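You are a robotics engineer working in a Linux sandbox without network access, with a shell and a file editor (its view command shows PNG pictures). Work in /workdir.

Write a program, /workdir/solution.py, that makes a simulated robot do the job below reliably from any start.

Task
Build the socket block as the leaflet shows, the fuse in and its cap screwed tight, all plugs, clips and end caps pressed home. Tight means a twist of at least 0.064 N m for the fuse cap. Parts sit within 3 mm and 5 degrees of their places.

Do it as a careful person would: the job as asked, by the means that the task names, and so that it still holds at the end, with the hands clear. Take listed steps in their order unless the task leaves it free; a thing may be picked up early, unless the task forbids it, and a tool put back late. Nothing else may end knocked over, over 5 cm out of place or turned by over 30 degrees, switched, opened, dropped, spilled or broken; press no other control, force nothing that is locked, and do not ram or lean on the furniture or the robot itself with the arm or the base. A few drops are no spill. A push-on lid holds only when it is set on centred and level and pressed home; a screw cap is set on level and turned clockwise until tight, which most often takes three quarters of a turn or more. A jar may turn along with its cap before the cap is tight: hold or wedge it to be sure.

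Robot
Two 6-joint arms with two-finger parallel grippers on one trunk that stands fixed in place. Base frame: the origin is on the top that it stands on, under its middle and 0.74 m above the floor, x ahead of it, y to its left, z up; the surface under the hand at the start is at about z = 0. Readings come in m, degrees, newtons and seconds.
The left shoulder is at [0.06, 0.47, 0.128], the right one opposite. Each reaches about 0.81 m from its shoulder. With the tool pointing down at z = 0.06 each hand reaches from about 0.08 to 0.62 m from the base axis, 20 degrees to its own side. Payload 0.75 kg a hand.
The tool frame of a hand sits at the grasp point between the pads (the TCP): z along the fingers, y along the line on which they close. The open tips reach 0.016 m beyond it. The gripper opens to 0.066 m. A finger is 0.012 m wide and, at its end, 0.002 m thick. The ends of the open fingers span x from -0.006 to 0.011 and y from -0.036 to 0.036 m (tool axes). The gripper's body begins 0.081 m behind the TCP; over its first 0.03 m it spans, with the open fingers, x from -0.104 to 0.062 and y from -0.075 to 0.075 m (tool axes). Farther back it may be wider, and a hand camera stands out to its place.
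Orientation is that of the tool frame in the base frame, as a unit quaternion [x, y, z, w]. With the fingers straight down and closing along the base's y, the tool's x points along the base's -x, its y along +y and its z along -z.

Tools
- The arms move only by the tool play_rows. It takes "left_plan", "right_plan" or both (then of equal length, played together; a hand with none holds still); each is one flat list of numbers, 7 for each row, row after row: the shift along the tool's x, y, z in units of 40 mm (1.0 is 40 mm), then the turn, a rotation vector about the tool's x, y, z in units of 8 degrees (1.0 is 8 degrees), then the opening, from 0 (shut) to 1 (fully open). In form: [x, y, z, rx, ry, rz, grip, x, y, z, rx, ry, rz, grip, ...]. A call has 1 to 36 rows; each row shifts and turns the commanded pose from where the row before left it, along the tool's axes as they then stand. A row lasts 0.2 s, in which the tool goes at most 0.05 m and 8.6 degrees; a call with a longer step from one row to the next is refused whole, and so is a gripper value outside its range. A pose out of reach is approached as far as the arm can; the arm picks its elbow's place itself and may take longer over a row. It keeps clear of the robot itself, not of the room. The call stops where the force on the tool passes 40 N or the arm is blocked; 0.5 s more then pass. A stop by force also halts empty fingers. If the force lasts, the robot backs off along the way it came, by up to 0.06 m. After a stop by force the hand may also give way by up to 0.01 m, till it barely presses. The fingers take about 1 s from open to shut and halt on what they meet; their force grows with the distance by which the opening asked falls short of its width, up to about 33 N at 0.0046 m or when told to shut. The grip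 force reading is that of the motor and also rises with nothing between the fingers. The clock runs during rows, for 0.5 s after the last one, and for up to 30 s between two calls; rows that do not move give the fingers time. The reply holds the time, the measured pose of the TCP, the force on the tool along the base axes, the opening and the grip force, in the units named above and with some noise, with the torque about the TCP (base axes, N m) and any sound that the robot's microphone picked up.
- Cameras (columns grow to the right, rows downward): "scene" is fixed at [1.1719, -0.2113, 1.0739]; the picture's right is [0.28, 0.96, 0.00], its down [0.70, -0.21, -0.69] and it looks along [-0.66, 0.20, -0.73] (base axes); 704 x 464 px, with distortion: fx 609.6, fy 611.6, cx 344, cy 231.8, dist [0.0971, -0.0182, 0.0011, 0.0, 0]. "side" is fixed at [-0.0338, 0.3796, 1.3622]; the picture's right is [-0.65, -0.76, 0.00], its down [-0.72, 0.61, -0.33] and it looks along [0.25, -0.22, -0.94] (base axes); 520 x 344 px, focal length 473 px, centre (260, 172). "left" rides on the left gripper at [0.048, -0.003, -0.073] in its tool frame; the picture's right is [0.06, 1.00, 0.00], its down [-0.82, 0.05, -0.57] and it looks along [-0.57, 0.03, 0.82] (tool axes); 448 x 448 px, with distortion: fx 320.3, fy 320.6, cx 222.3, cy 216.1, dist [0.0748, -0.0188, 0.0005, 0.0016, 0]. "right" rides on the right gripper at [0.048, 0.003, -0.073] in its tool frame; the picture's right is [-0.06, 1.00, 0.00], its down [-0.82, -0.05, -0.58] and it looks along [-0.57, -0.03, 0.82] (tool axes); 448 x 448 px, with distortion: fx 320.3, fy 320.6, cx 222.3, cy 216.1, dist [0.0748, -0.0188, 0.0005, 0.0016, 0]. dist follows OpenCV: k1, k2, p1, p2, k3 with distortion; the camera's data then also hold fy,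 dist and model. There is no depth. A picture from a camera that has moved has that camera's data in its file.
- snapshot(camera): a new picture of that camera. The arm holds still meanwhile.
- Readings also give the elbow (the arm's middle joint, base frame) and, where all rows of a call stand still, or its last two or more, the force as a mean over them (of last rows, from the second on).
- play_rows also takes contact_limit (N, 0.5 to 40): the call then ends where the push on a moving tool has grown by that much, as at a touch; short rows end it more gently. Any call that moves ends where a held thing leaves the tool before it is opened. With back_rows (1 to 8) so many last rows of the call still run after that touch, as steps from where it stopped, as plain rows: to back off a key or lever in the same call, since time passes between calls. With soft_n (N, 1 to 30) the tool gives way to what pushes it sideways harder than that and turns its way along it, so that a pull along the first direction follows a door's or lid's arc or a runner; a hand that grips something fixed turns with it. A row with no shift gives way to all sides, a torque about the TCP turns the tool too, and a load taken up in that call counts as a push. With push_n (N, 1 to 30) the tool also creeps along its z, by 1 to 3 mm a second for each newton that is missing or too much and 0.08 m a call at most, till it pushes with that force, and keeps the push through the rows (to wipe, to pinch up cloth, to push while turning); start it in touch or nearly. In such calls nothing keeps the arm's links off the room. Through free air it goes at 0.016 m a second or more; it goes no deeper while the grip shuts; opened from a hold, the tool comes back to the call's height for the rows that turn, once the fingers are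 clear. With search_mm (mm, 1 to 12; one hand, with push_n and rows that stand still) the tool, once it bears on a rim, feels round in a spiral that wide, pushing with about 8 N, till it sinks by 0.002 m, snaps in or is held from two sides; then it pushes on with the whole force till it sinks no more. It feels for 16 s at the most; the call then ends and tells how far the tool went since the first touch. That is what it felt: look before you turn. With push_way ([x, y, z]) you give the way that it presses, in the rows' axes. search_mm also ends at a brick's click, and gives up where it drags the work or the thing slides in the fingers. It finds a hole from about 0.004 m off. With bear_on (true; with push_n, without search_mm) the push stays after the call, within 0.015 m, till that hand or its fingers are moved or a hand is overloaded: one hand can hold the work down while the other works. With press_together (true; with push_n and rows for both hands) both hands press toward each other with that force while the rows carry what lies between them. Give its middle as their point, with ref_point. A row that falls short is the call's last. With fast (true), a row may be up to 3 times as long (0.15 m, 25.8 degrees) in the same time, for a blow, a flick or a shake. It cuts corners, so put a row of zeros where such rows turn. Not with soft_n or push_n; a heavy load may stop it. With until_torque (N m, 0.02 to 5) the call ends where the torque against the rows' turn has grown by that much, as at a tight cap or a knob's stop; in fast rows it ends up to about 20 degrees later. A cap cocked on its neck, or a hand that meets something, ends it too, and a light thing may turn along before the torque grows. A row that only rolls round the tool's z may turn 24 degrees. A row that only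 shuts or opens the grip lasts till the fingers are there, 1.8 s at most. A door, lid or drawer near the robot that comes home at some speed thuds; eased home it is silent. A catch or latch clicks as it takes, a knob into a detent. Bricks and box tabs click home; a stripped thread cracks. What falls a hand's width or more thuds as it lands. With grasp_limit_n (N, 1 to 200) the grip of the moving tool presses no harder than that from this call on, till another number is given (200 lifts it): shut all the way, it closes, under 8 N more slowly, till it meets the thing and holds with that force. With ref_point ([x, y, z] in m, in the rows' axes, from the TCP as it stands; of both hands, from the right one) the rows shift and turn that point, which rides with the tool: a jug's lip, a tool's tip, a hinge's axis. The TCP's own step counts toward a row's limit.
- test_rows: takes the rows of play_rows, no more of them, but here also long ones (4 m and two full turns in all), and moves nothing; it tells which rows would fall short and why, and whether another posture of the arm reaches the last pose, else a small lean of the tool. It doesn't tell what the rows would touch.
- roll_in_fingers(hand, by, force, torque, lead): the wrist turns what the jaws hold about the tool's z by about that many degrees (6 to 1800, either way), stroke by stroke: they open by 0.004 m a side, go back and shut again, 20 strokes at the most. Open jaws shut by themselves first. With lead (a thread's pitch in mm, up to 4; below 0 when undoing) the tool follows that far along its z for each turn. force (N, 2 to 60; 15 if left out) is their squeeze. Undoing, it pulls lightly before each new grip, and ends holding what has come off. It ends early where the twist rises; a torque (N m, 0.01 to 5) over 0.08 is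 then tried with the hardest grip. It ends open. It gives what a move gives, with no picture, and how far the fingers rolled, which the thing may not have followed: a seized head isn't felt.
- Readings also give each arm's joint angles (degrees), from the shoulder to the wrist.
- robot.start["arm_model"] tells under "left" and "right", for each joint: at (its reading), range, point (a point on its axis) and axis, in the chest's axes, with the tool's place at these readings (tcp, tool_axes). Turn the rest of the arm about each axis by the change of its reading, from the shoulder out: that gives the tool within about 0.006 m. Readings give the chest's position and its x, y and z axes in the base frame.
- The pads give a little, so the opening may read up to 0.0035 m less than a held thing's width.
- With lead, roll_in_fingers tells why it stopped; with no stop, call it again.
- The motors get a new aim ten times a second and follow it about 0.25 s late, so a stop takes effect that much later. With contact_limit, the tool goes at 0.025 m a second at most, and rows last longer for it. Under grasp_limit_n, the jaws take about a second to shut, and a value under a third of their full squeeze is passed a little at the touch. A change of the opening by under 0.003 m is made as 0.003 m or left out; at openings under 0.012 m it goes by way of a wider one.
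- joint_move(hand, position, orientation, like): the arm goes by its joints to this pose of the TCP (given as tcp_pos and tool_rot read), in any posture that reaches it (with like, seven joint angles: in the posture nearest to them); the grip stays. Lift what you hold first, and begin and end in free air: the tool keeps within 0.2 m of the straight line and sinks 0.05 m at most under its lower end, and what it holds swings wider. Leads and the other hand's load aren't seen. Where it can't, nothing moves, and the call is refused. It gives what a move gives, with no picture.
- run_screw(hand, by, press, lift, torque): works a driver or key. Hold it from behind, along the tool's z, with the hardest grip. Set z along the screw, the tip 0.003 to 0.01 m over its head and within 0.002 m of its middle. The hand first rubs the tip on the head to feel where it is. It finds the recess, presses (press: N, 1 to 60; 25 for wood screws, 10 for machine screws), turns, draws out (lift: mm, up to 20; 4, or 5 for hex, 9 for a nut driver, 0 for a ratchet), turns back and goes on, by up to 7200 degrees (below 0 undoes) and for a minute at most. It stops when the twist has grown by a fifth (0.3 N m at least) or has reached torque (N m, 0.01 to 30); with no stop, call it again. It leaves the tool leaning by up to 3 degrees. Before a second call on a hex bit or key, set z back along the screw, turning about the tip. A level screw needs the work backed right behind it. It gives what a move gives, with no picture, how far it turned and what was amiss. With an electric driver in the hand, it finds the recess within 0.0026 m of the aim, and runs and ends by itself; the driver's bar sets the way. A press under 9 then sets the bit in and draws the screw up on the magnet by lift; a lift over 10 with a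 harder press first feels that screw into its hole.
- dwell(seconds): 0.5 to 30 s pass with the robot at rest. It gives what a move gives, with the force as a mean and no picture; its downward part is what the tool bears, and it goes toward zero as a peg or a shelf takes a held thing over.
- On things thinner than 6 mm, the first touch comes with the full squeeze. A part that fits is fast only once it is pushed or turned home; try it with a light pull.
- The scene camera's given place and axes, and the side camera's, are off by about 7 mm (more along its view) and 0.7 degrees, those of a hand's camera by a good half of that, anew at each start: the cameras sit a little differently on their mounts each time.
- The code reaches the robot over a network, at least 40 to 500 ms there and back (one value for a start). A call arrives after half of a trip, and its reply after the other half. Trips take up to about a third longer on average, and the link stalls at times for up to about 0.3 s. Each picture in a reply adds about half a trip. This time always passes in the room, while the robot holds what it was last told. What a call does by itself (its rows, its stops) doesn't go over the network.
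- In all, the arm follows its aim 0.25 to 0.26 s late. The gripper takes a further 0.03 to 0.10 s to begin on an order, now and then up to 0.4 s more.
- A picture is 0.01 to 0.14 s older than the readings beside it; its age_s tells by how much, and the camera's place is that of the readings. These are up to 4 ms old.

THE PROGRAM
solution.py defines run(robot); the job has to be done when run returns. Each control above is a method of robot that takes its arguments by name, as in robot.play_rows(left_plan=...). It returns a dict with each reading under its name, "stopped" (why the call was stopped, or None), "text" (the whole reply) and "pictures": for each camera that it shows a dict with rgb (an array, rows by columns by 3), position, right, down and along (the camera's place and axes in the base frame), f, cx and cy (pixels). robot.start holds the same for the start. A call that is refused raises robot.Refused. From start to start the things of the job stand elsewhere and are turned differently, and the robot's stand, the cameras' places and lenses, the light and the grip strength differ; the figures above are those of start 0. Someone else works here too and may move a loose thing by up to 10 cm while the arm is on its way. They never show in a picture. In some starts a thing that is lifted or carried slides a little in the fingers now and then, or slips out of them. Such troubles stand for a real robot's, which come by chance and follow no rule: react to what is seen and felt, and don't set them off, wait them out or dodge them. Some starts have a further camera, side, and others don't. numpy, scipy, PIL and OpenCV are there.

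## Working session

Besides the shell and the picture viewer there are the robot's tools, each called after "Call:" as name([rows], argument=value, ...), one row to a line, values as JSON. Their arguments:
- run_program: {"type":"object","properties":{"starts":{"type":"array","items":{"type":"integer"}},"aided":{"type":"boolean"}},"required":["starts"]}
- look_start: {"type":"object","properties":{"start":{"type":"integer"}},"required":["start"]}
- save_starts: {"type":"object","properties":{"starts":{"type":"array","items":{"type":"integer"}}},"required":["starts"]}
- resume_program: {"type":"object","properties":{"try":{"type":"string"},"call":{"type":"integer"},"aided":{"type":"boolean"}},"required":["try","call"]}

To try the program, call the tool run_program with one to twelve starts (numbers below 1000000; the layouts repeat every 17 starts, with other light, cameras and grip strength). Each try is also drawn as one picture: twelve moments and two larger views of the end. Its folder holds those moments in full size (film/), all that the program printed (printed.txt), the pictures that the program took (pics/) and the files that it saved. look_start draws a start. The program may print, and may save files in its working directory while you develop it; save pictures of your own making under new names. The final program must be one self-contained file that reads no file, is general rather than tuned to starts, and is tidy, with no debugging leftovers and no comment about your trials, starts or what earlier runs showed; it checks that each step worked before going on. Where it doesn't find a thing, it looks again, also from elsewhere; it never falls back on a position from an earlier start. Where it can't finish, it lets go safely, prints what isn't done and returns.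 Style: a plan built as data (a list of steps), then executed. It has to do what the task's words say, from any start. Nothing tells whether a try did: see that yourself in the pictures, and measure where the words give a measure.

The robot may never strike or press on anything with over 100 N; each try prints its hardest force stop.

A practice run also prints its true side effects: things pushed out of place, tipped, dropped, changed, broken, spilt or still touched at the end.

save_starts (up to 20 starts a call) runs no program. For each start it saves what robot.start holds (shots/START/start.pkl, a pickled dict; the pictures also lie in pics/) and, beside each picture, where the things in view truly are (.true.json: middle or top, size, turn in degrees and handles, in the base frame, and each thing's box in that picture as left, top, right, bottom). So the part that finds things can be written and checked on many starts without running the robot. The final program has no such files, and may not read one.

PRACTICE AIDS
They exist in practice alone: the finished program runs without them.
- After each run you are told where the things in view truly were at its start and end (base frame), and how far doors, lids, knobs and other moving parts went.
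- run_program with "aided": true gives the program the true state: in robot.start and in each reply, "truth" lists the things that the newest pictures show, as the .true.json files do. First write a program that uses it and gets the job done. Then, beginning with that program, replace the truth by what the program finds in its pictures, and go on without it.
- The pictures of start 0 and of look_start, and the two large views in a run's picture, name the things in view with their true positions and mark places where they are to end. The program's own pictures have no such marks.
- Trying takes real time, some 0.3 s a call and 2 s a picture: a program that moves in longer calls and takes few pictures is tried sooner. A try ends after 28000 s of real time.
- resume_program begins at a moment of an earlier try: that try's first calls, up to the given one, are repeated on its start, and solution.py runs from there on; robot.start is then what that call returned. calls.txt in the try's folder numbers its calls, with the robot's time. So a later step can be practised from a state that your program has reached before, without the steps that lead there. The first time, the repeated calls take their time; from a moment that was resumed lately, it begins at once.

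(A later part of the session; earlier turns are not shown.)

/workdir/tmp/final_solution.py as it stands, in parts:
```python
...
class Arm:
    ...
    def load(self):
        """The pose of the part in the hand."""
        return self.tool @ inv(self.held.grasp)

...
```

Call:
run_program(starts=[101,102,103,104,105,106,107,108])

```text
start 101: the program ran to its end; ended at 2616 s after 1412 calls; force stops 0; side effects: none; picture: runs/037_start101/film.png
truly, at the start (base frame, m): switch module middle [0.47, -0.005, 0.033], turned -90.0 degrees; white outlet module middle [0.43, 0.474, 0.026], turned 157.0 degrees; grey outlet module middle [0.47, -0.085, 0.03], turned -90.0 degrees; red outlet module middle [0.499, 0.187, 0.03], turned 4.0 degrees; charger module middle [0.472, -0.207, 0.03], turned -70.0 degrees; data module middle [0.421, 0.155, 0.03], turned 24.0 degrees; fuse middle [0.375, -0.34, 0.028], turned -90.0 degrees; end cap middle [0.165, 0.303, 0.009], turned 16.0 degrees; end cap middle [0.532, 0.303, 0.017], turned 0.0 degrees; fuse cap middle [0.555, -0.261, 0.011], turned 92.0 degrees; cord clip middle [0.171, -0.267, 0.009], turned 117.0 degrees; cord clip middle [0.317, -0.368, 0.019], turned -13.0 degrees; outlet tester middle [0.252, 0.346, 0.026], turned -91.0 degrees; plug timer middle [0.383, 0.393, 0.042], turned 91.0 degrees; phone charger middle [0.428, 0.326, 0.025], turned -55.0 degrees; memory stick middle [0.24, -0.265, 0.042], turned 0.0 degrees
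truly, at the end (base frame, m): switch module middle [0.315, 0.162, 0.041], turned -91.0 degrees; white outlet module middle [0.315, 0.112, 0.038], turned -91.0 degrees; grey outlet module middle [0.315, 0.061, 0.038], turned -90.0 degrees; red outlet module middle [0.315, 0.011, 0.038], turned -90.0 degrees; charger module middle [0.314, -0.039, 0.038], turned -90.0 degrees; data module middle [0.314, -0.09, 0.038], turned -91.0 degrees; end cap middle [0.314, -0.124, 0.031], turned 90.0 degrees; end cap middle [0.315, 0.196, 0.031], turned -91.0 degrees; fuse cap middle [0.315, 0.152, 0.068], turned -93.0 degrees; cord clip middle [0.362, 0.111, 0.025], turned 89.0 degrees; cord clip middle [0.361, -0.039, 0.025], turned -90.0 degrees; outlet tester middle [0.315, 0.113, 0.07], turned -1.0 degrees; plug timer middle [0.315, 0.061, 0.068], turned 0.0 degrees; phone charger middle [0.315, 0.011, 0.067], turned 0.0 degrees; memory stick middle [0.314, -0.027, 0.074], turned 180.0 degrees; card reader middle [0.314, -0.051, 0.071], turned 179.0 degrees
The socket block is built.

start 102: the program ran to its end; ended at 2797 s after 1402 calls; force stops 0; side effects: none; picture: runs/037_start102/film.png
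truly, at the start (base frame, m): switch module middle [0.494, -0.008, 0.033], turned 65.0 degrees; white outlet module middle [0.466, 0.309, 0.03], turned -180.0 degrees; grey outlet module middle [0.428, -0.096, 0.03], turned 93.0 degrees; red outlet module middle [0.47, 0.075, 0.03], turned -90.0 degrees; charger module middle [0.463, -0.199, 0.03], turned -109.0 degrees; data module middle [0.47, 0.155, 0.03], turned -90.0 degrees; fuse middle [0.375, -0.34, 0.028], turned -90.0 degrees; end cap middle [0.142, 0.332, 0.009], turned 130.0 degrees; end cap middle [0.411, 0.308, 0.019], turned 10.0 degrees; fuse cap middle [0.518, -0.344, 0.02], turned 7.0 degrees; cord clip middle [0.181, -0.336, 0.009], turned 78.0 degrees; cord clip middle [0.371, -0.309, 0.019], turned 72.0 degrees; outlet tester middle [0.297, 0.376, 0.037], turned 179.0 degrees; plug timer middle [0.488, 0.391, 0.03], turned 14.0 degrees; phone charger middle [0.402, 0.43, 0.025], turned -86.0 degrees; memory stick middle [0.24, -0.265, 0.042], turned 0.0 degrees
truly, at the end (base frame, m): switch module middle [0.315, 0.161, 0.041], turned -90.0 degrees; white outlet module middle [0.315, 0.111, 0.038], turned -90.0 degrees; grey outlet module middle [0.314, 0.06, 0.038], turned -90.0 degrees; red outlet module middle [0.314, 0.01, 0.038], turned -90.0 degrees; charger module middle [0.314, -0.04, 0.038], turned -90.0 degrees; data module middle [0.314, -0.091, 0.038], turned -90.0 degrees; end cap middle [0.314, -0.125, 0.031], turned 90.0 degrees; end cap middle [0.315, 0.195, 0.031], turned 90.0 degrees; fuse cap middle [0.315, 0.151, 0.068], turned -105.0 degrees; cord clip middle [0.361, -0.04, 0.025], turned 90.0 degrees; cord clip middle [0.362, 0.11, 0.025], turned 90.0 degrees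; outlet tester middle [0.315, 0.111, 0.069], turned 0.0 degrees; plug timer middle [0.314, 0.06, 0.067], turned 0.0 degrees; phone charger middle [0.314, 0.01, 0.067], turned 0.0 degrees; memory stick middle [0.314, -0.028, 0.074], turned 0.0 degrees; card reader middle [0.314, -0.052, 0.071], turned 1.0 degrees
The socket block is built.

start 103: the program ran to its end; ended at 2948 s after 1590 calls; force stops 0; side effects: none; picture: runs/037_start103/film.png
truly, at the start (base frame, m): switch module middle [0.471, -0.047, 0.033], turned 99.0 degrees; white outlet module middle [0.485, 0.313, 0.03], turned -178.0 degrees; grey outlet module middle [0.484, -0.167, 0.03], turned -25.0 degrees; red outlet module middle [0.47, 0.075, 0.03], turned -90.0 degrees; charger module middle [0.408, -0.218, 0.03], turned 12.0 degrees; data module middle [0.443, 0.157, 0.03], turned -116.0 degrees; fuse middle [0.375, -0.34, 0.028], turned -90.0 degrees; end cap middle [0.174, 0.323, 0.013], turned 154.0 degrees; end cap middle [0.364, 0.248, 0.019], turned -111.0 degrees; fuse cap middle [0.479, -0.327, 0.02], turned -59.0 degrees; cord clip middle [0.177, -0.383, 0.009], turned 128.0 degrees; cord clip middle [0.372, -0.311, 0.019], turned -59.0 degrees; outlet tester middle [0.283, 0.349, 0.026], turned -78.0 degrees; plug timer middle [0.386, 0.36, 0.03], turned -13.0 degrees; phone charger middle [0.479, 0.443, 0.025], turned -69.0 degrees; memory stick middle [0.24, -0.265, 0.042], turned 0.0 degrees
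truly, at the end (base frame, m): switch module middle [0.314, 0.161, 0.041], turned -90.0 degrees; white outlet module middle [0.313, 0.111, 0.038], turned -90.0 degrees; grey outlet module middle [0.313, 0.061, 0.038], turned -90.0 degrees; red outlet module middle [0.313, 0.011, 0.038], turned -90.0 degrees; charger module middle [0.313, -0.039, 0.038], turned -90.0 degrees; data module middle [0.313, -0.09, 0.038], turned -90.0 degrees; fuse middle [0.314, 0.151, 0.058], turned -54.0 degrees; end cap middle [0.314, -0.124, 0.031], turned -90.0 degrees; end cap middle [0.314, 0.196, 0.031], turned 90.0 degrees; cord clip middle [0.361, -0.039, 0.025], turned -90.0 degrees; cord clip middle [0.361, 0.111, 0.025], turned -90.0 degrees; outlet tester middle [0.313, 0.111, 0.069], turned 0.0 degrees; plug timer middle [0.313, 0.061, 0.067], turned 0.0 degrees; phone charger middle [0.313, 0.012, 0.067], turned 0.0 degrees; memory stick middle [0.313, -0.027, 0.074], turned 179.0 degrees; card reader middle [0.313, -0.051, 0.071], turned 180.0 degrees
The socket block is built.

start 104: the program ran to its end; ended at 2843 s after 1468 calls; force stops 0; side effects: none; picture: runs/037_start104/film.png
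truly, at the start (base frame, m): switch module middle [0.422, 0.114, 0.033], turned 99.0 degrees; white outlet module middle [0.541, 0.372, 0.027], turned 135.0 degrees; grey outlet module middle [0.442, -0.091, 0.03], turned 96.0 degrees; red outlet module middle [0.476, -0.19, 0.03], turned 115.0 degrees; charger module middle [0.392, -0.186, 0.03], turned -176.0 degrees; data module middle [0.489, 0.185, 0.03], turned -179.0 degrees; fuse middle [0.375, -0.34, 0.028], turned -90.0 degrees; end cap middle [0.188, 0.328, 0.012], turned -175.0 degrees; end cap middle [0.508, 0.291, 0.019], turned 19.0 degrees; fuse cap middle [0.495, -0.268, 0.02], turned 96.0 degrees; cord clip middle [0.187, -0.391, 0.009], turned 92.0 degrees; cord clip middle [0.321, -0.376, 0.019], turned -159.0 degrees; outlet tester middle [0.301, 0.328, 0.026], turned 18.0 degrees; plug timer middle [0.418, 0.258, 0.03], turned -106.0 degrees; phone charger middle [0.371, 0.475, 0.02], turned 85.0 degrees; memory stick middle [0.24, -0.265, 0.042], turned 0.0 degrees
truly, at the end (base frame, m): switch module middle [0.313, 0.162, 0.041], turned -90.0 degrees; white outlet module middle [0.314, 0.112, 0.038], turned -90.0 degrees; grey outlet module middle [0.313, 0.063, 0.038], turned -90.0 degrees; red outlet module middle [0.313, 0.013, 0.038], turned -90.0 degrees; charger module middle [0.313, -0.04, 0.038], turned -90.0 degrees; data module middle [0.313, -0.091, 0.038], turned -90.0 degrees; end cap middle [0.314, -0.124, 0.031], turned -90.0 degrees; end cap middle [0.314, 0.196, 0.031], turned 90.0 degrees; fuse cap middle [0.313, 0.152, 0.068], turned -25.0 degrees; cord clip middle [0.361, -0.039, 0.025], turned 90.0 degrees; cord clip middle [0.361, 0.111, 0.025], turned 90.0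 degrees; outlet tester middle [0.314, 0.113, 0.07], turned 0.0 degrees; plug timer middle [0.313, 0.063, 0.068], turned 0.0 degrees; phone charger middle [0.313, 0.013, 0.067], turned 0.0 degrees; memory stick middle [0.313, -0.028, 0.074], turned 0.0 degrees; card reader middle [0.313, -0.052, 0.071], turned 0.0 degrees
The socket block is built.

start 105: the program ran to its end; ended at 2858 s after 1666 calls; force stops 0; side effects: none; picture: runs/037_start105/film.png
truly, at the start (base frame, m): switch module middle [0.481, 0.005, 0.033], turned -112.0 degrees; white outlet module middle [0.495, 0.414, 0.03], turned 59.0 degrees; grey outlet module middle [0.482, -0.085, 0.03], turned -118.0 degrees; red outlet module middle [0.47, 0.075, 0.03], turned -90.0 degrees; charger module middle [0.429, -0.178, 0.03], turned 83.0 degrees; data module middle [0.501, 0.161, 0.03], turned -91.0 degrees; fuse middle [0.375, -0.34, 0.028], turned -90.0 degrees; end cap middle [0.215, 0.316, 0.021], turned 180.0 degrees; end cap middle [0.348, 0.26, 0.019], turned 62.0 degrees; fuse cap middle [0.481, -0.282, 0.02], turned -4.0 degrees; cord clip middle [0.261, -0.401, 0.011], turned -91.0 degrees; cord clip middle [0.392, -0.297, 0.019], turned 131.0 degrees; outlet tester middle [0.255, 0.39, 0.044], turned 0.0 degrees; plug timer middle [0.335, 0.338, 0.033], turned 87.0 degrees; phone charger middle [0.33, 0.468, 0.019], turned -179.0 degrees; memory stick middle [0.24, -0.265, 0.042], turned 0.0 degrees
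truly, at the end (base frame, m): switch module middle [0.314, 0.162, 0.041], turned -90.0 degrees; white outlet module middle [0.313, 0.113, 0.038], turned -90.0 degrees; grey outlet module middle [0.313, 0.063, 0.038], turned -90.0 degrees; red outlet module middle [0.314, 0.013, 0.038], turned -91.0 degrees; charger module middle [0.314, -0.039, 0.038], turned -91.0 degrees; data module middle [0.313, -0.09, 0.038], turned -90.0 degrees; end cap middle [0.314, -0.124, 0.031], turned 90.0 degrees; end cap middle [0.314, 0.196, 0.031], turned -90.0 degrees; fuse cap middle [0.314, 0.152, 0.068], turned 140.0 degrees; cord clip middle [0.361, -0.039, 0.025], turned -90.0 degrees; cord clip middle [0.361, 0.111, 0.025], turned 90.0 degrees; outlet tester middle [0.313, 0.113, 0.069], turned 0.0 degrees; plug timer middle [0.313, 0.063, 0.067], turned 0.0 degrees; phone charger middle [0.314, 0.013, 0.067], turned -1.0 degrees; memory stick middle [0.314, -0.027, 0.074], turned 179.0 degrees; card reader middle [0.313, -0.051, 0.071], turned -1.0 degrees
The socket block is built.

start 106: the program ran to its end; ended at 2952 s after 1342 calls; force stops 0; side effects: none; picture: runs/037_start106/film.png
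truly, at the start (base frame, m): switch module middle [0.433, -0.062, 0.033], turned 71.0 degrees; white outlet module middle [0.486, 0.331, 0.03], turned 99.0 degrees; grey outlet module middle [0.433, -0.15, 0.03], turned -6.0 degrees; red outlet module middle [0.47, 0.025, 0.03], turned -90.0 degrees; charger module middle [0.453, -0.241, 0.03], turned 175.0 degrees; data module middle [0.47, 0.105, 0.03], turned -90.0 degrees; fuse middle [0.375, -0.39, 0.028], turned -90.0 degrees; end cap middle [0.175, 0.35, 0.014], turned 180.0 degrees; end cap middle [0.402, 0.232, 0.019], turned 2.0 degrees; fuse cap middle [0.546, -0.344, 0.011], turned -89.0 degrees; cord clip middle [0.264, -0.412, 0.022], turned -90.0 degrees; cord clip middle [0.36, -0.46, 0.011], turned -73.0 degrees; outlet tester middle [0.305, 0.269, 0.026], turned 11.0 degrees; plug timer middle [0.476, 0.208, 0.03], turned 58.0 degrees; phone charger middle [0.357, 0.386, 0.025], turned 68.0 degrees; memory stick middle [0.24, -0.315, 0.042], turned 0.0 degrees
truly, at the end (base frame, m): switch module middle [0.314, 0.11, 0.041], turned -91.0 degrees; white outlet module middle [0.314, 0.06, 0.038], turned -90.0 degrees; grey outlet module middle [0.314, 0.009, 0.038], turned -90.0 degrees; red outlet module middle [0.314, -0.041, 0.038], turned -90.0 degrees; charger module middle [0.314, -0.091, 0.038], turned -90.0 degrees; data module middle [0.313, -0.141, 0.038], turned -90.0 degrees; end cap middle [0.314, -0.175, 0.031], turned 90.0 degrees; end cap middle [0.314, 0.145, 0.031], turned 90.0 degrees; fuse cap middle [0.314, 0.1, 0.068], turned -50.0 degrees; cord clip middle [0.361, 0.06, 0.025], turned 90.0 degrees; cord clip middle [0.361, -0.09, 0.025], turned 91.0 degrees; outlet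 tester middle [0.314, 0.06, 0.07], turned 0.0 degrees; plug timer middle [0.314, 0.009, 0.067], turned 0.0 degrees; phone charger middle [0.314, -0.041, 0.067], turned 0.0 degrees; memory stick middle [0.314, -0.079, 0.074], turned 1.0 degrees; card reader middle [0.314, -0.103, 0.071], turned 1.0 degrees
The socket block is built.

start 107: the program ran to its end; ended at 2714 s after 1470 calls; force stops 0; side effects: none; picture: runs/037_start107/film.png
truly, at the start (base frame, m): switch module middle [0.47, -0.005, 0.033], turned -90.0 degrees; white outlet module middle [0.417, 0.258, 0.03], turned -61.0 degrees; grey outlet module middle [0.47, -0.085, 0.03], turned -90.0 degrees; red outlet module middle [0.488, 0.069, 0.03], turned 6.0 degrees; charger module middle [0.396, -0.183, 0.03], turned -123.0 degrees; data module middle [0.47, 0.155, 0.03], turned -90.0 degrees; fuse middle [0.375, -0.34, 0.028], turned -90.0 degrees; end cap middle [0.179, 0.359, 0.015], turned -180.0 degrees; end cap middle [0.334, 0.255, 0.019], turned 77.0 degrees; fuse cap middle [0.487, -0.293, 0.02], turned 137.0 degrees; cord clip middle [0.152, -0.333, 0.009], turned 123.0 degrees; cord clip middle [0.421, -0.384, 0.019], turned -84.0 degrees; outlet tester middle [0.25, 0.327, 0.029], turned -178.0 degrees; plug timer middle [0.343, 0.344, 0.03], turned -81.0 degrees; phone charger middle [0.489, 0.448, 0.025], turned -8.0 degrees; memory stick middle [0.24, -0.265, 0.042], turned 0.0 degrees
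truly, at the end (base frame, m): switch module middle [0.315, 0.162, 0.041], turned -90.0 degrees; white outlet module middle [0.314, 0.112, 0.038], turned -90.0 degrees; grey outlet module middle [0.314, 0.061, 0.038], turned -91.0 degrees; red outlet module middle [0.314, 0.009, 0.038], turned -90.0 degrees; charger module middle [0.314, -0.041, 0.038], turned -90.0 degrees; data module middle [0.313, -0.091, 0.038], turned -90.0 degrees; end cap middle [0.314, -0.125, 0.031], turned 90.0 degrees; end cap middle [0.315, 0.195, 0.031], turned 90.0 degrees; fuse cap middle [0.315, 0.152, 0.068], turned 26.0 degrees; cord clip middle [0.361, 0.11, 0.025], turned 90.0 degrees; cord clip middle [0.361, -0.04, 0.025], turned 90.0 degrees; outlet tester middle [0.314, 0.112, 0.069], turned 0.0 degrees; plug timer middle [0.314, 0.061, 0.067], turned -1.0 degrees; phone charger middle [0.314, 0.009, 0.067], turned 0.0 degrees; memory stick middle [0.314, -0.029, 0.074], turned 0.0 degrees; card reader middle [0.313, -0.053, 0.071], turned 180.0 degrees
The socket block is built.

start 108: the program ran to its end; ended at 3082 s after 1476 calls; force stops 0; side effects: none; picture: runs/037_start108/film.png
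truly, at the start (base frame, m): switch module middle [0.47, 0.045, 0.033], turned -90.0 degrees; white outlet module middle [0.506, 0.401, 0.03], turned 8.0 degrees; grey outlet module middle [0.497, -0.039, 0.03], turned -173.0 degrees; red outlet module middle [0.47, 0.125, 0.03], turned -90.0 degrees; charger module middle [0.483, -0.149, 0.03], turned -45.0 degrees; data module middle [0.439, 0.213, 0.03], turned -173.0 degrees; fuse middle [0.375, -0.29, 0.028], turned -90.0 degrees; end cap middle [0.178, 0.35, 0.009], turned 19.0 degrees; end cap middle [0.476, 0.327, 0.019], turned -167.0 degrees; fuse cap middle [0.489, -0.217, 0.02], turned -50.0 degrees; cord clip middle [0.215, -0.281, 0.019], turned 77.0 degrees; cord clip middle [0.305, -0.362, 0.011], turned -91.0 degrees; outlet tester middle [0.297, 0.466, 0.026], turned -177.0 degrees; plug timer middle [0.433, 0.523, 0.026], turned -119.0 degrees; phone charger middle [0.383, 0.439, 0.025], turned 176.0 degrees; memory stick middle [0.24, -0.215, 0.042], turned 0.0 degrees
truly, at the end (base frame, m): switch module middle [0.314, 0.212, 0.041], turned -91.0 degrees; white outlet module middle [0.314, 0.162, 0.038], turned -90.0 degrees; grey outlet module middle [0.314, 0.113, 0.038], turned -90.0 degrees; red outlet module middle [0.314, 0.063, 0.038], turned -90.0 degrees; charger module middle [0.314, 0.013, 0.038], turned -90.0 degrees; data module middle [0.314, -0.039, 0.038], turned -90.0 degrees; end cap middle [0.314, -0.074, 0.031], turned -90.0 degrees; end cap middle [0.314, 0.246, 0.031], turned 89.0 degrees; fuse cap middle [0.314, 0.202, 0.068], turned -141.0 degrees; cord clip middle [0.361, 0.161, 0.025], turned 90.0 degrees; cord clip middle [0.361, 0.011, 0.025], turned 89.0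 degrees; outlet tester middle [0.314, 0.163, 0.069], turned 0.0 degrees; plug timer middle [0.314, 0.113, 0.067], turned 0.0 degrees; phone charger middle [0.314, 0.063, 0.067], turned 0.0 degrees; memory stick middle [0.314, 0.025, 0.074], turned 0.0 degrees; card reader middle [0.313, 0.001, 0.071], turned 179.0 degrees
The socket block is built.
```

View /workdir/runs/037_start103/film.png

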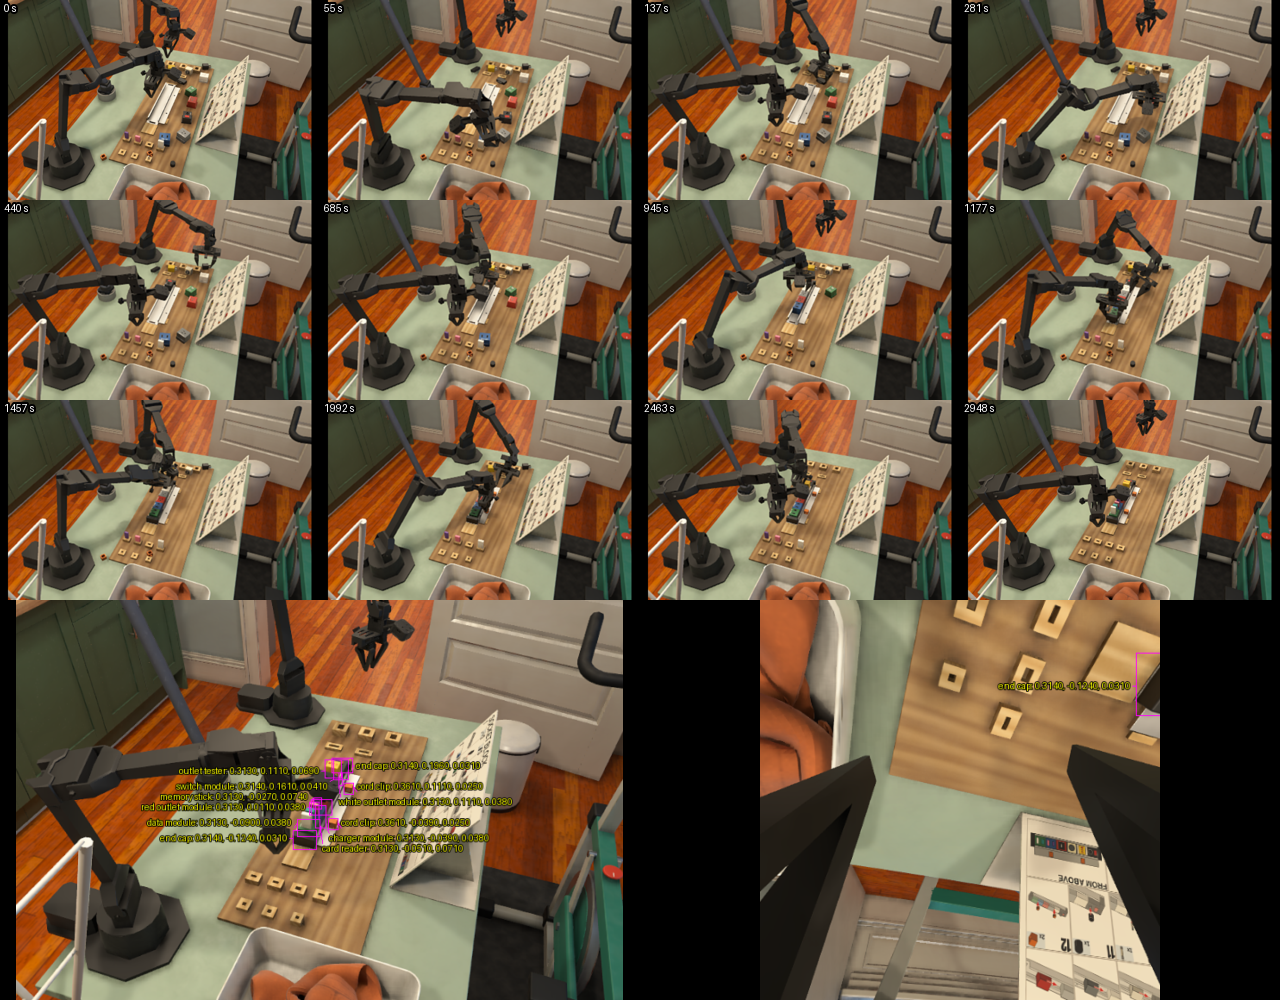

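```bash
cd /workdir; ls runs/037_start103 runs/037_start103/film; ls runs/037_start103/pics | tail -20; cat runs/037_start103/printed.txt; tail -5 runs/037_start103/calls.txt
```

```text
runs/037_start103:
calls.txt
film
film.png
pics
printed.txt
solution.py

runs/037_start103/film:
00_0s.png
01_55s.png
02_137s.png
03_281s.png
04_440s.png
05_685s.png
06_945s.png
07_1177s.png
08_1457s.png
09_1992s.png
10_2463s.png
11_2948s.png
865_left.json
865_left.png
972_left.json
972_left.png
974_left.json
974_left.png
976_left.json
976_left.png
978_left.json
978_left.png
981_right.json
981_right.png
983_right.json
983_right.png
985_right.json
985_right.png
991_right.json
991_right.png
994_right.json
994_right.png
The socket block is built.
1586 2936.4 s play_rows
1587 2936.5 s snapshot
1588 2944.6 s play_rows
1589 2944.7 s snapshot
1590 2948.0 s play_rows
```

```bash
cd /workdir; cat tmp/m.py | head -30; ls runs/037_start103/pics/*.png | sed 's/.*\///' | sort -n | tr '\n' ' ' | tail -c 1800
```

```text
import sys,cv2,glob,numpy as np
fs=[f for a in sys.argv[3:] for f in sorted(glob.glob(a))]; nc=int(sys.argv[1]); sz=int(sys.argv[2])
ims=[cv2.resize(cv2.imread(f),(sz,sz),interpolation=cv2.INTER_AREA) for f in fs]
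for i,f in zip(ims,fs): cv2.putText(i,f.split('/')[-1][:-4],(4,14),0,0.45,(255,0,255),1)
while len(ims)%nc: ims.append(ims[0]*0)
cv2.imwrite('/workdir/tmp/a.png',np.vstack([np.hstack(ims[i:i+nc]) for i in range(0,len(ims),nc)]))
t.png 1083_right.png 1086_right.png 1093_right.png 1096_right.png 1099_right.png 1106_right.png 1108_right.png 1121_left.png 1123_left.png 1125_left.png 1131_left.png 1133_left.png 1135_right.png 1145_right.png 1148_left.png 1149_right.png 1160_right.png 1179_right.png 1181_right.png 1184_left.png 1186_left.png 1189_left.png 1191_left.png 1193_left.png 1200_left.png 1203_left.png 1212_right.png 1214_right.png 1217_right.png 1224_right.png 1227_right.png 1229_left.png 1238_left.png 1242_right.png 1243_left.png 1265_left.png 1267_left.png 1269_left.png 1271_left.png 1274_left.png 1276_left.png 1279_left.png 1285_left.png 1288_left.png 1298_right.png 1300_right.png 1302_right.png 1309_right.png 1312_right.png 1314_left.png 1323_left.png 1327_right.png 1328_left.png 1351_left.png 1353_left.png 1355_left.png 1357_left.png 1360_left.png 1362_left.png 1364_left.png 1370_left.png 1373_left.png 1383_right.png 1385_right.png 1387_right.png 1395_right.png 1398_right.png 1400_left.png 1411_left.png 1416_right.png 1417_left.png 1439_left.png 1441_left.png 1444_right.png 1446_right.png 1448_right.png 1450_right.png 1452_right.png 1459_right.png 1463_left.png 1464_right.png 1482_right.png 1485_right.png 1487_right.png 1489_right.png 1491_right.png 1493_right.png 1495_right.png 1501_right.png 1505_left.png 1506_right.png 1526_right.png 1528_right.png 1530_right.png 1532_right.png 1534_right.png 1536_right.png 1538_right.png 1540_right.png 1548_right.png 1551_right.png 1562_left.png 1564_left.png 1566_left.png 1573_left.png 1576_left.png 1578_right.png 1586_right.png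 1590_left.png 1591_right.png 1610_right.png 1612_right.png 1614_right.png 1616_right.png 1618_right.png 1621_right.png 1623_right.png 1625_right.png 1631_right.png 1635_left.png 1636_right.png 1658_right.png 1660_right.png 
```

```bash
cd /workdir; cat > tmp/endv.py <<'E'
"""Crops of the finished block from a try's own pictures: python3 tmp/endv.py 037 [starts...]"""
import sys,glob,json,re,cv2,numpy as np,os
run=sys.argv[1]
dirs=sorted(glob.glob(f'/workdir/runs/{run}_start*'),key=lambda d:int(d.split('start')[-1]))
if len(sys.argv)>2: dirs=[d for d in dirs if d.split('start')[-1] in sys.argv[2:]]
for d in dirs:
    fs=sorted(glob.glob(d+'/pics/*.png'),key=lambda f:int(os.path.basename(f).split('_')[0]))
    print(d,len(fs),[os.path.basename(f) for f in fs[-3:]])
j=json.load(open(fs[-1][:-4]+'.json')); print(j)
E
python3 tmp/endv.py 037; P=runs/037_start103/pics; python3 tmp/m.py 4 330 $P/1121_left.png $P/1123_left.png $P/1125_left.png $P/1184_left.png $P/1186_left.png $P/1189_left.png $P/1265_left.png $P/1267_left.png $P/1269_left.png $P/1351_left.png $P/1353_left.png $P/1355_left.png
```

```text
/workdir/runs/037_start101 283 ['1453_right.png', '1477_right.png', '1479_right.png']
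/workdir/runs/037_start102 291 ['1448_right.png', '1470_right.png', '1472_right.png']
/workdir/runs/037_start103 324 ['1636_right.png', '1658_right.png', '1660_right.png']
/workdir/runs/037_start104 318 ['1512_right.png', '1536_right.png', '1538_right.png']
/workdir/runs/037_start105 322 ['1716_right.png', '1735_right.png', '1737_right.png']
/workdir/runs/037_start106 276 ['1390_right.png', '1409_right.png', '1411_right.png']
/workdir/runs/037_start107 298 ['1517_right.png', '1536_right.png', '1538_right.png']
/workdir/runs/037_start108 314 ['1525_right.png', '1545_right.png', '1547_right.png']
{'position': [0.2864, 0.0176, 0.2622], 'right': [0.9412, 0.3371, 0.021], 'down': [0.2602, -0.7634, 0.5913], 'along': [0.2154, -0.5511, -0.8062], 'f': 320.3, 'cx': 222.3, 'cy': 216.1, 'fy': 320.6, 'dist': [0.0748, -0.0188, 0.0005, 0.0016, 0], 'model': 'radial', 'age_s': 0.049}
```

View /workdir/tmp/a.png

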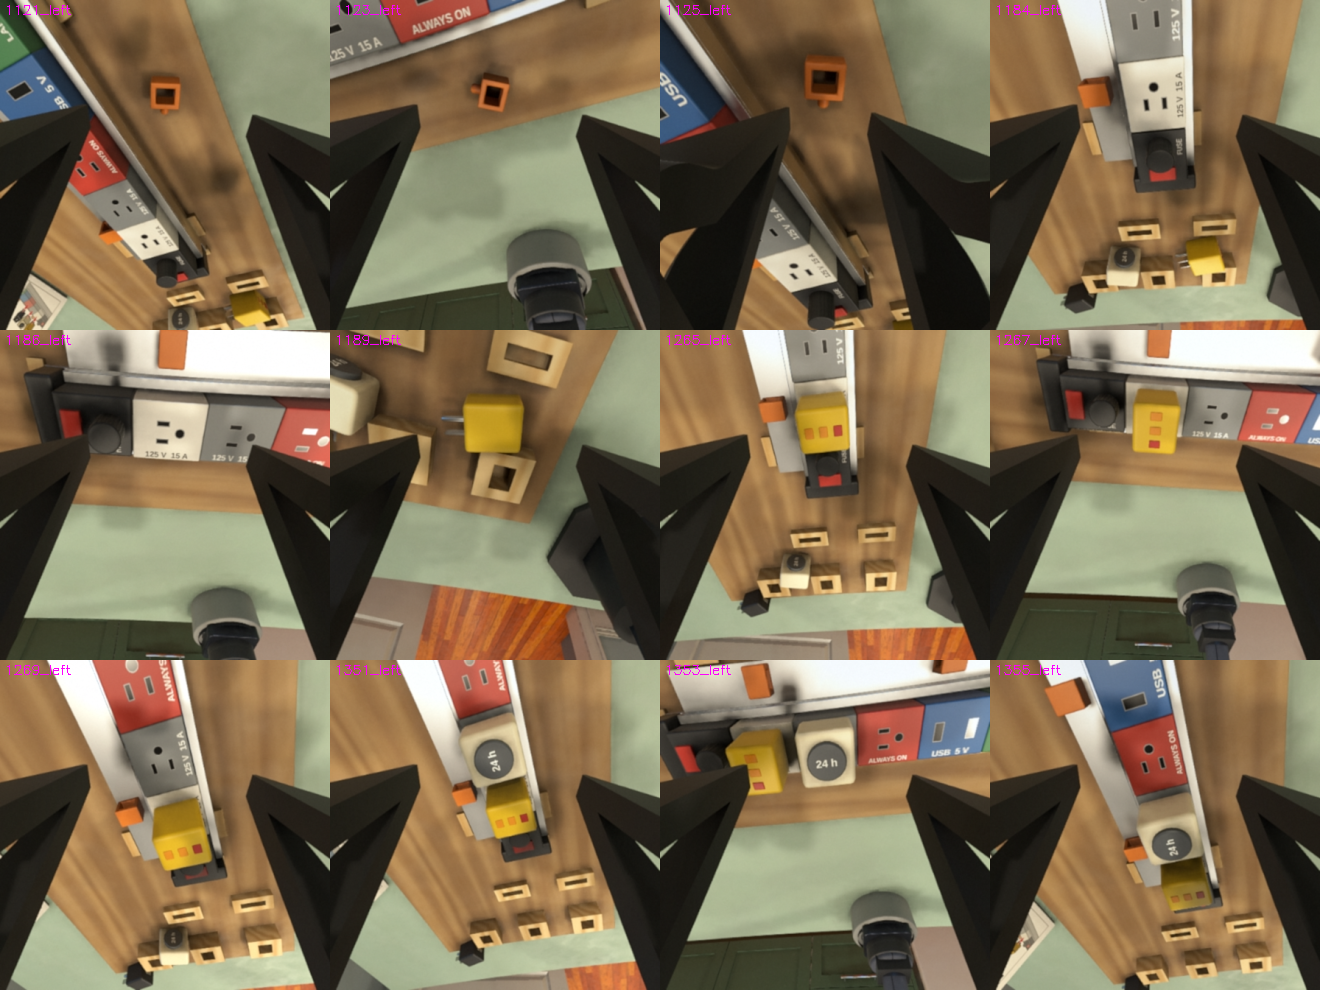

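```bash
cd /workdir; cat > tmp/endv.py <<'E'
"""The last two pictures of each try: python3 tmp/endv.py 037 [starts...]"""
import sys,glob,cv2,numpy as np,os
run=sys.argv[1]
dirs=sorted(glob.glob(f'/workdir/runs/{run}_start*'),key=lambda d:int(d.split('start')[-1]))
if len(sys.argv)>2: dirs=[d for d in dirs if d.split('start')[-1] in sys.argv[2:]]
ims=[]
for d in dirs:
    fs=sorted(glob.glob(d+'/pics/*.png'),key=lambda f:int(os.path.basename(f).split('_')[0]))
    for f in fs[-2:]:
        im=cv2.resize(cv2.imread(f)[0:280,84:364],(330,330),interpolation=cv2.INTER_CUBIC)
        cv2.putText(im,d.split('start')[-1]+' '+os.path.basename(f)[:-4],(4,14),0,0.45,(255,0,255),1); ims.append(im)
while len(ims)%4: ims.append(ims[0]*0)
cv2.imwrite('/workdir/tmp/a.png',np.vstack([np.hstack(ims[i:i+4]) for i in range(0,len(ims),4)]))
E
python3 tmp/endv.py 037
```

```text
(no output)
```

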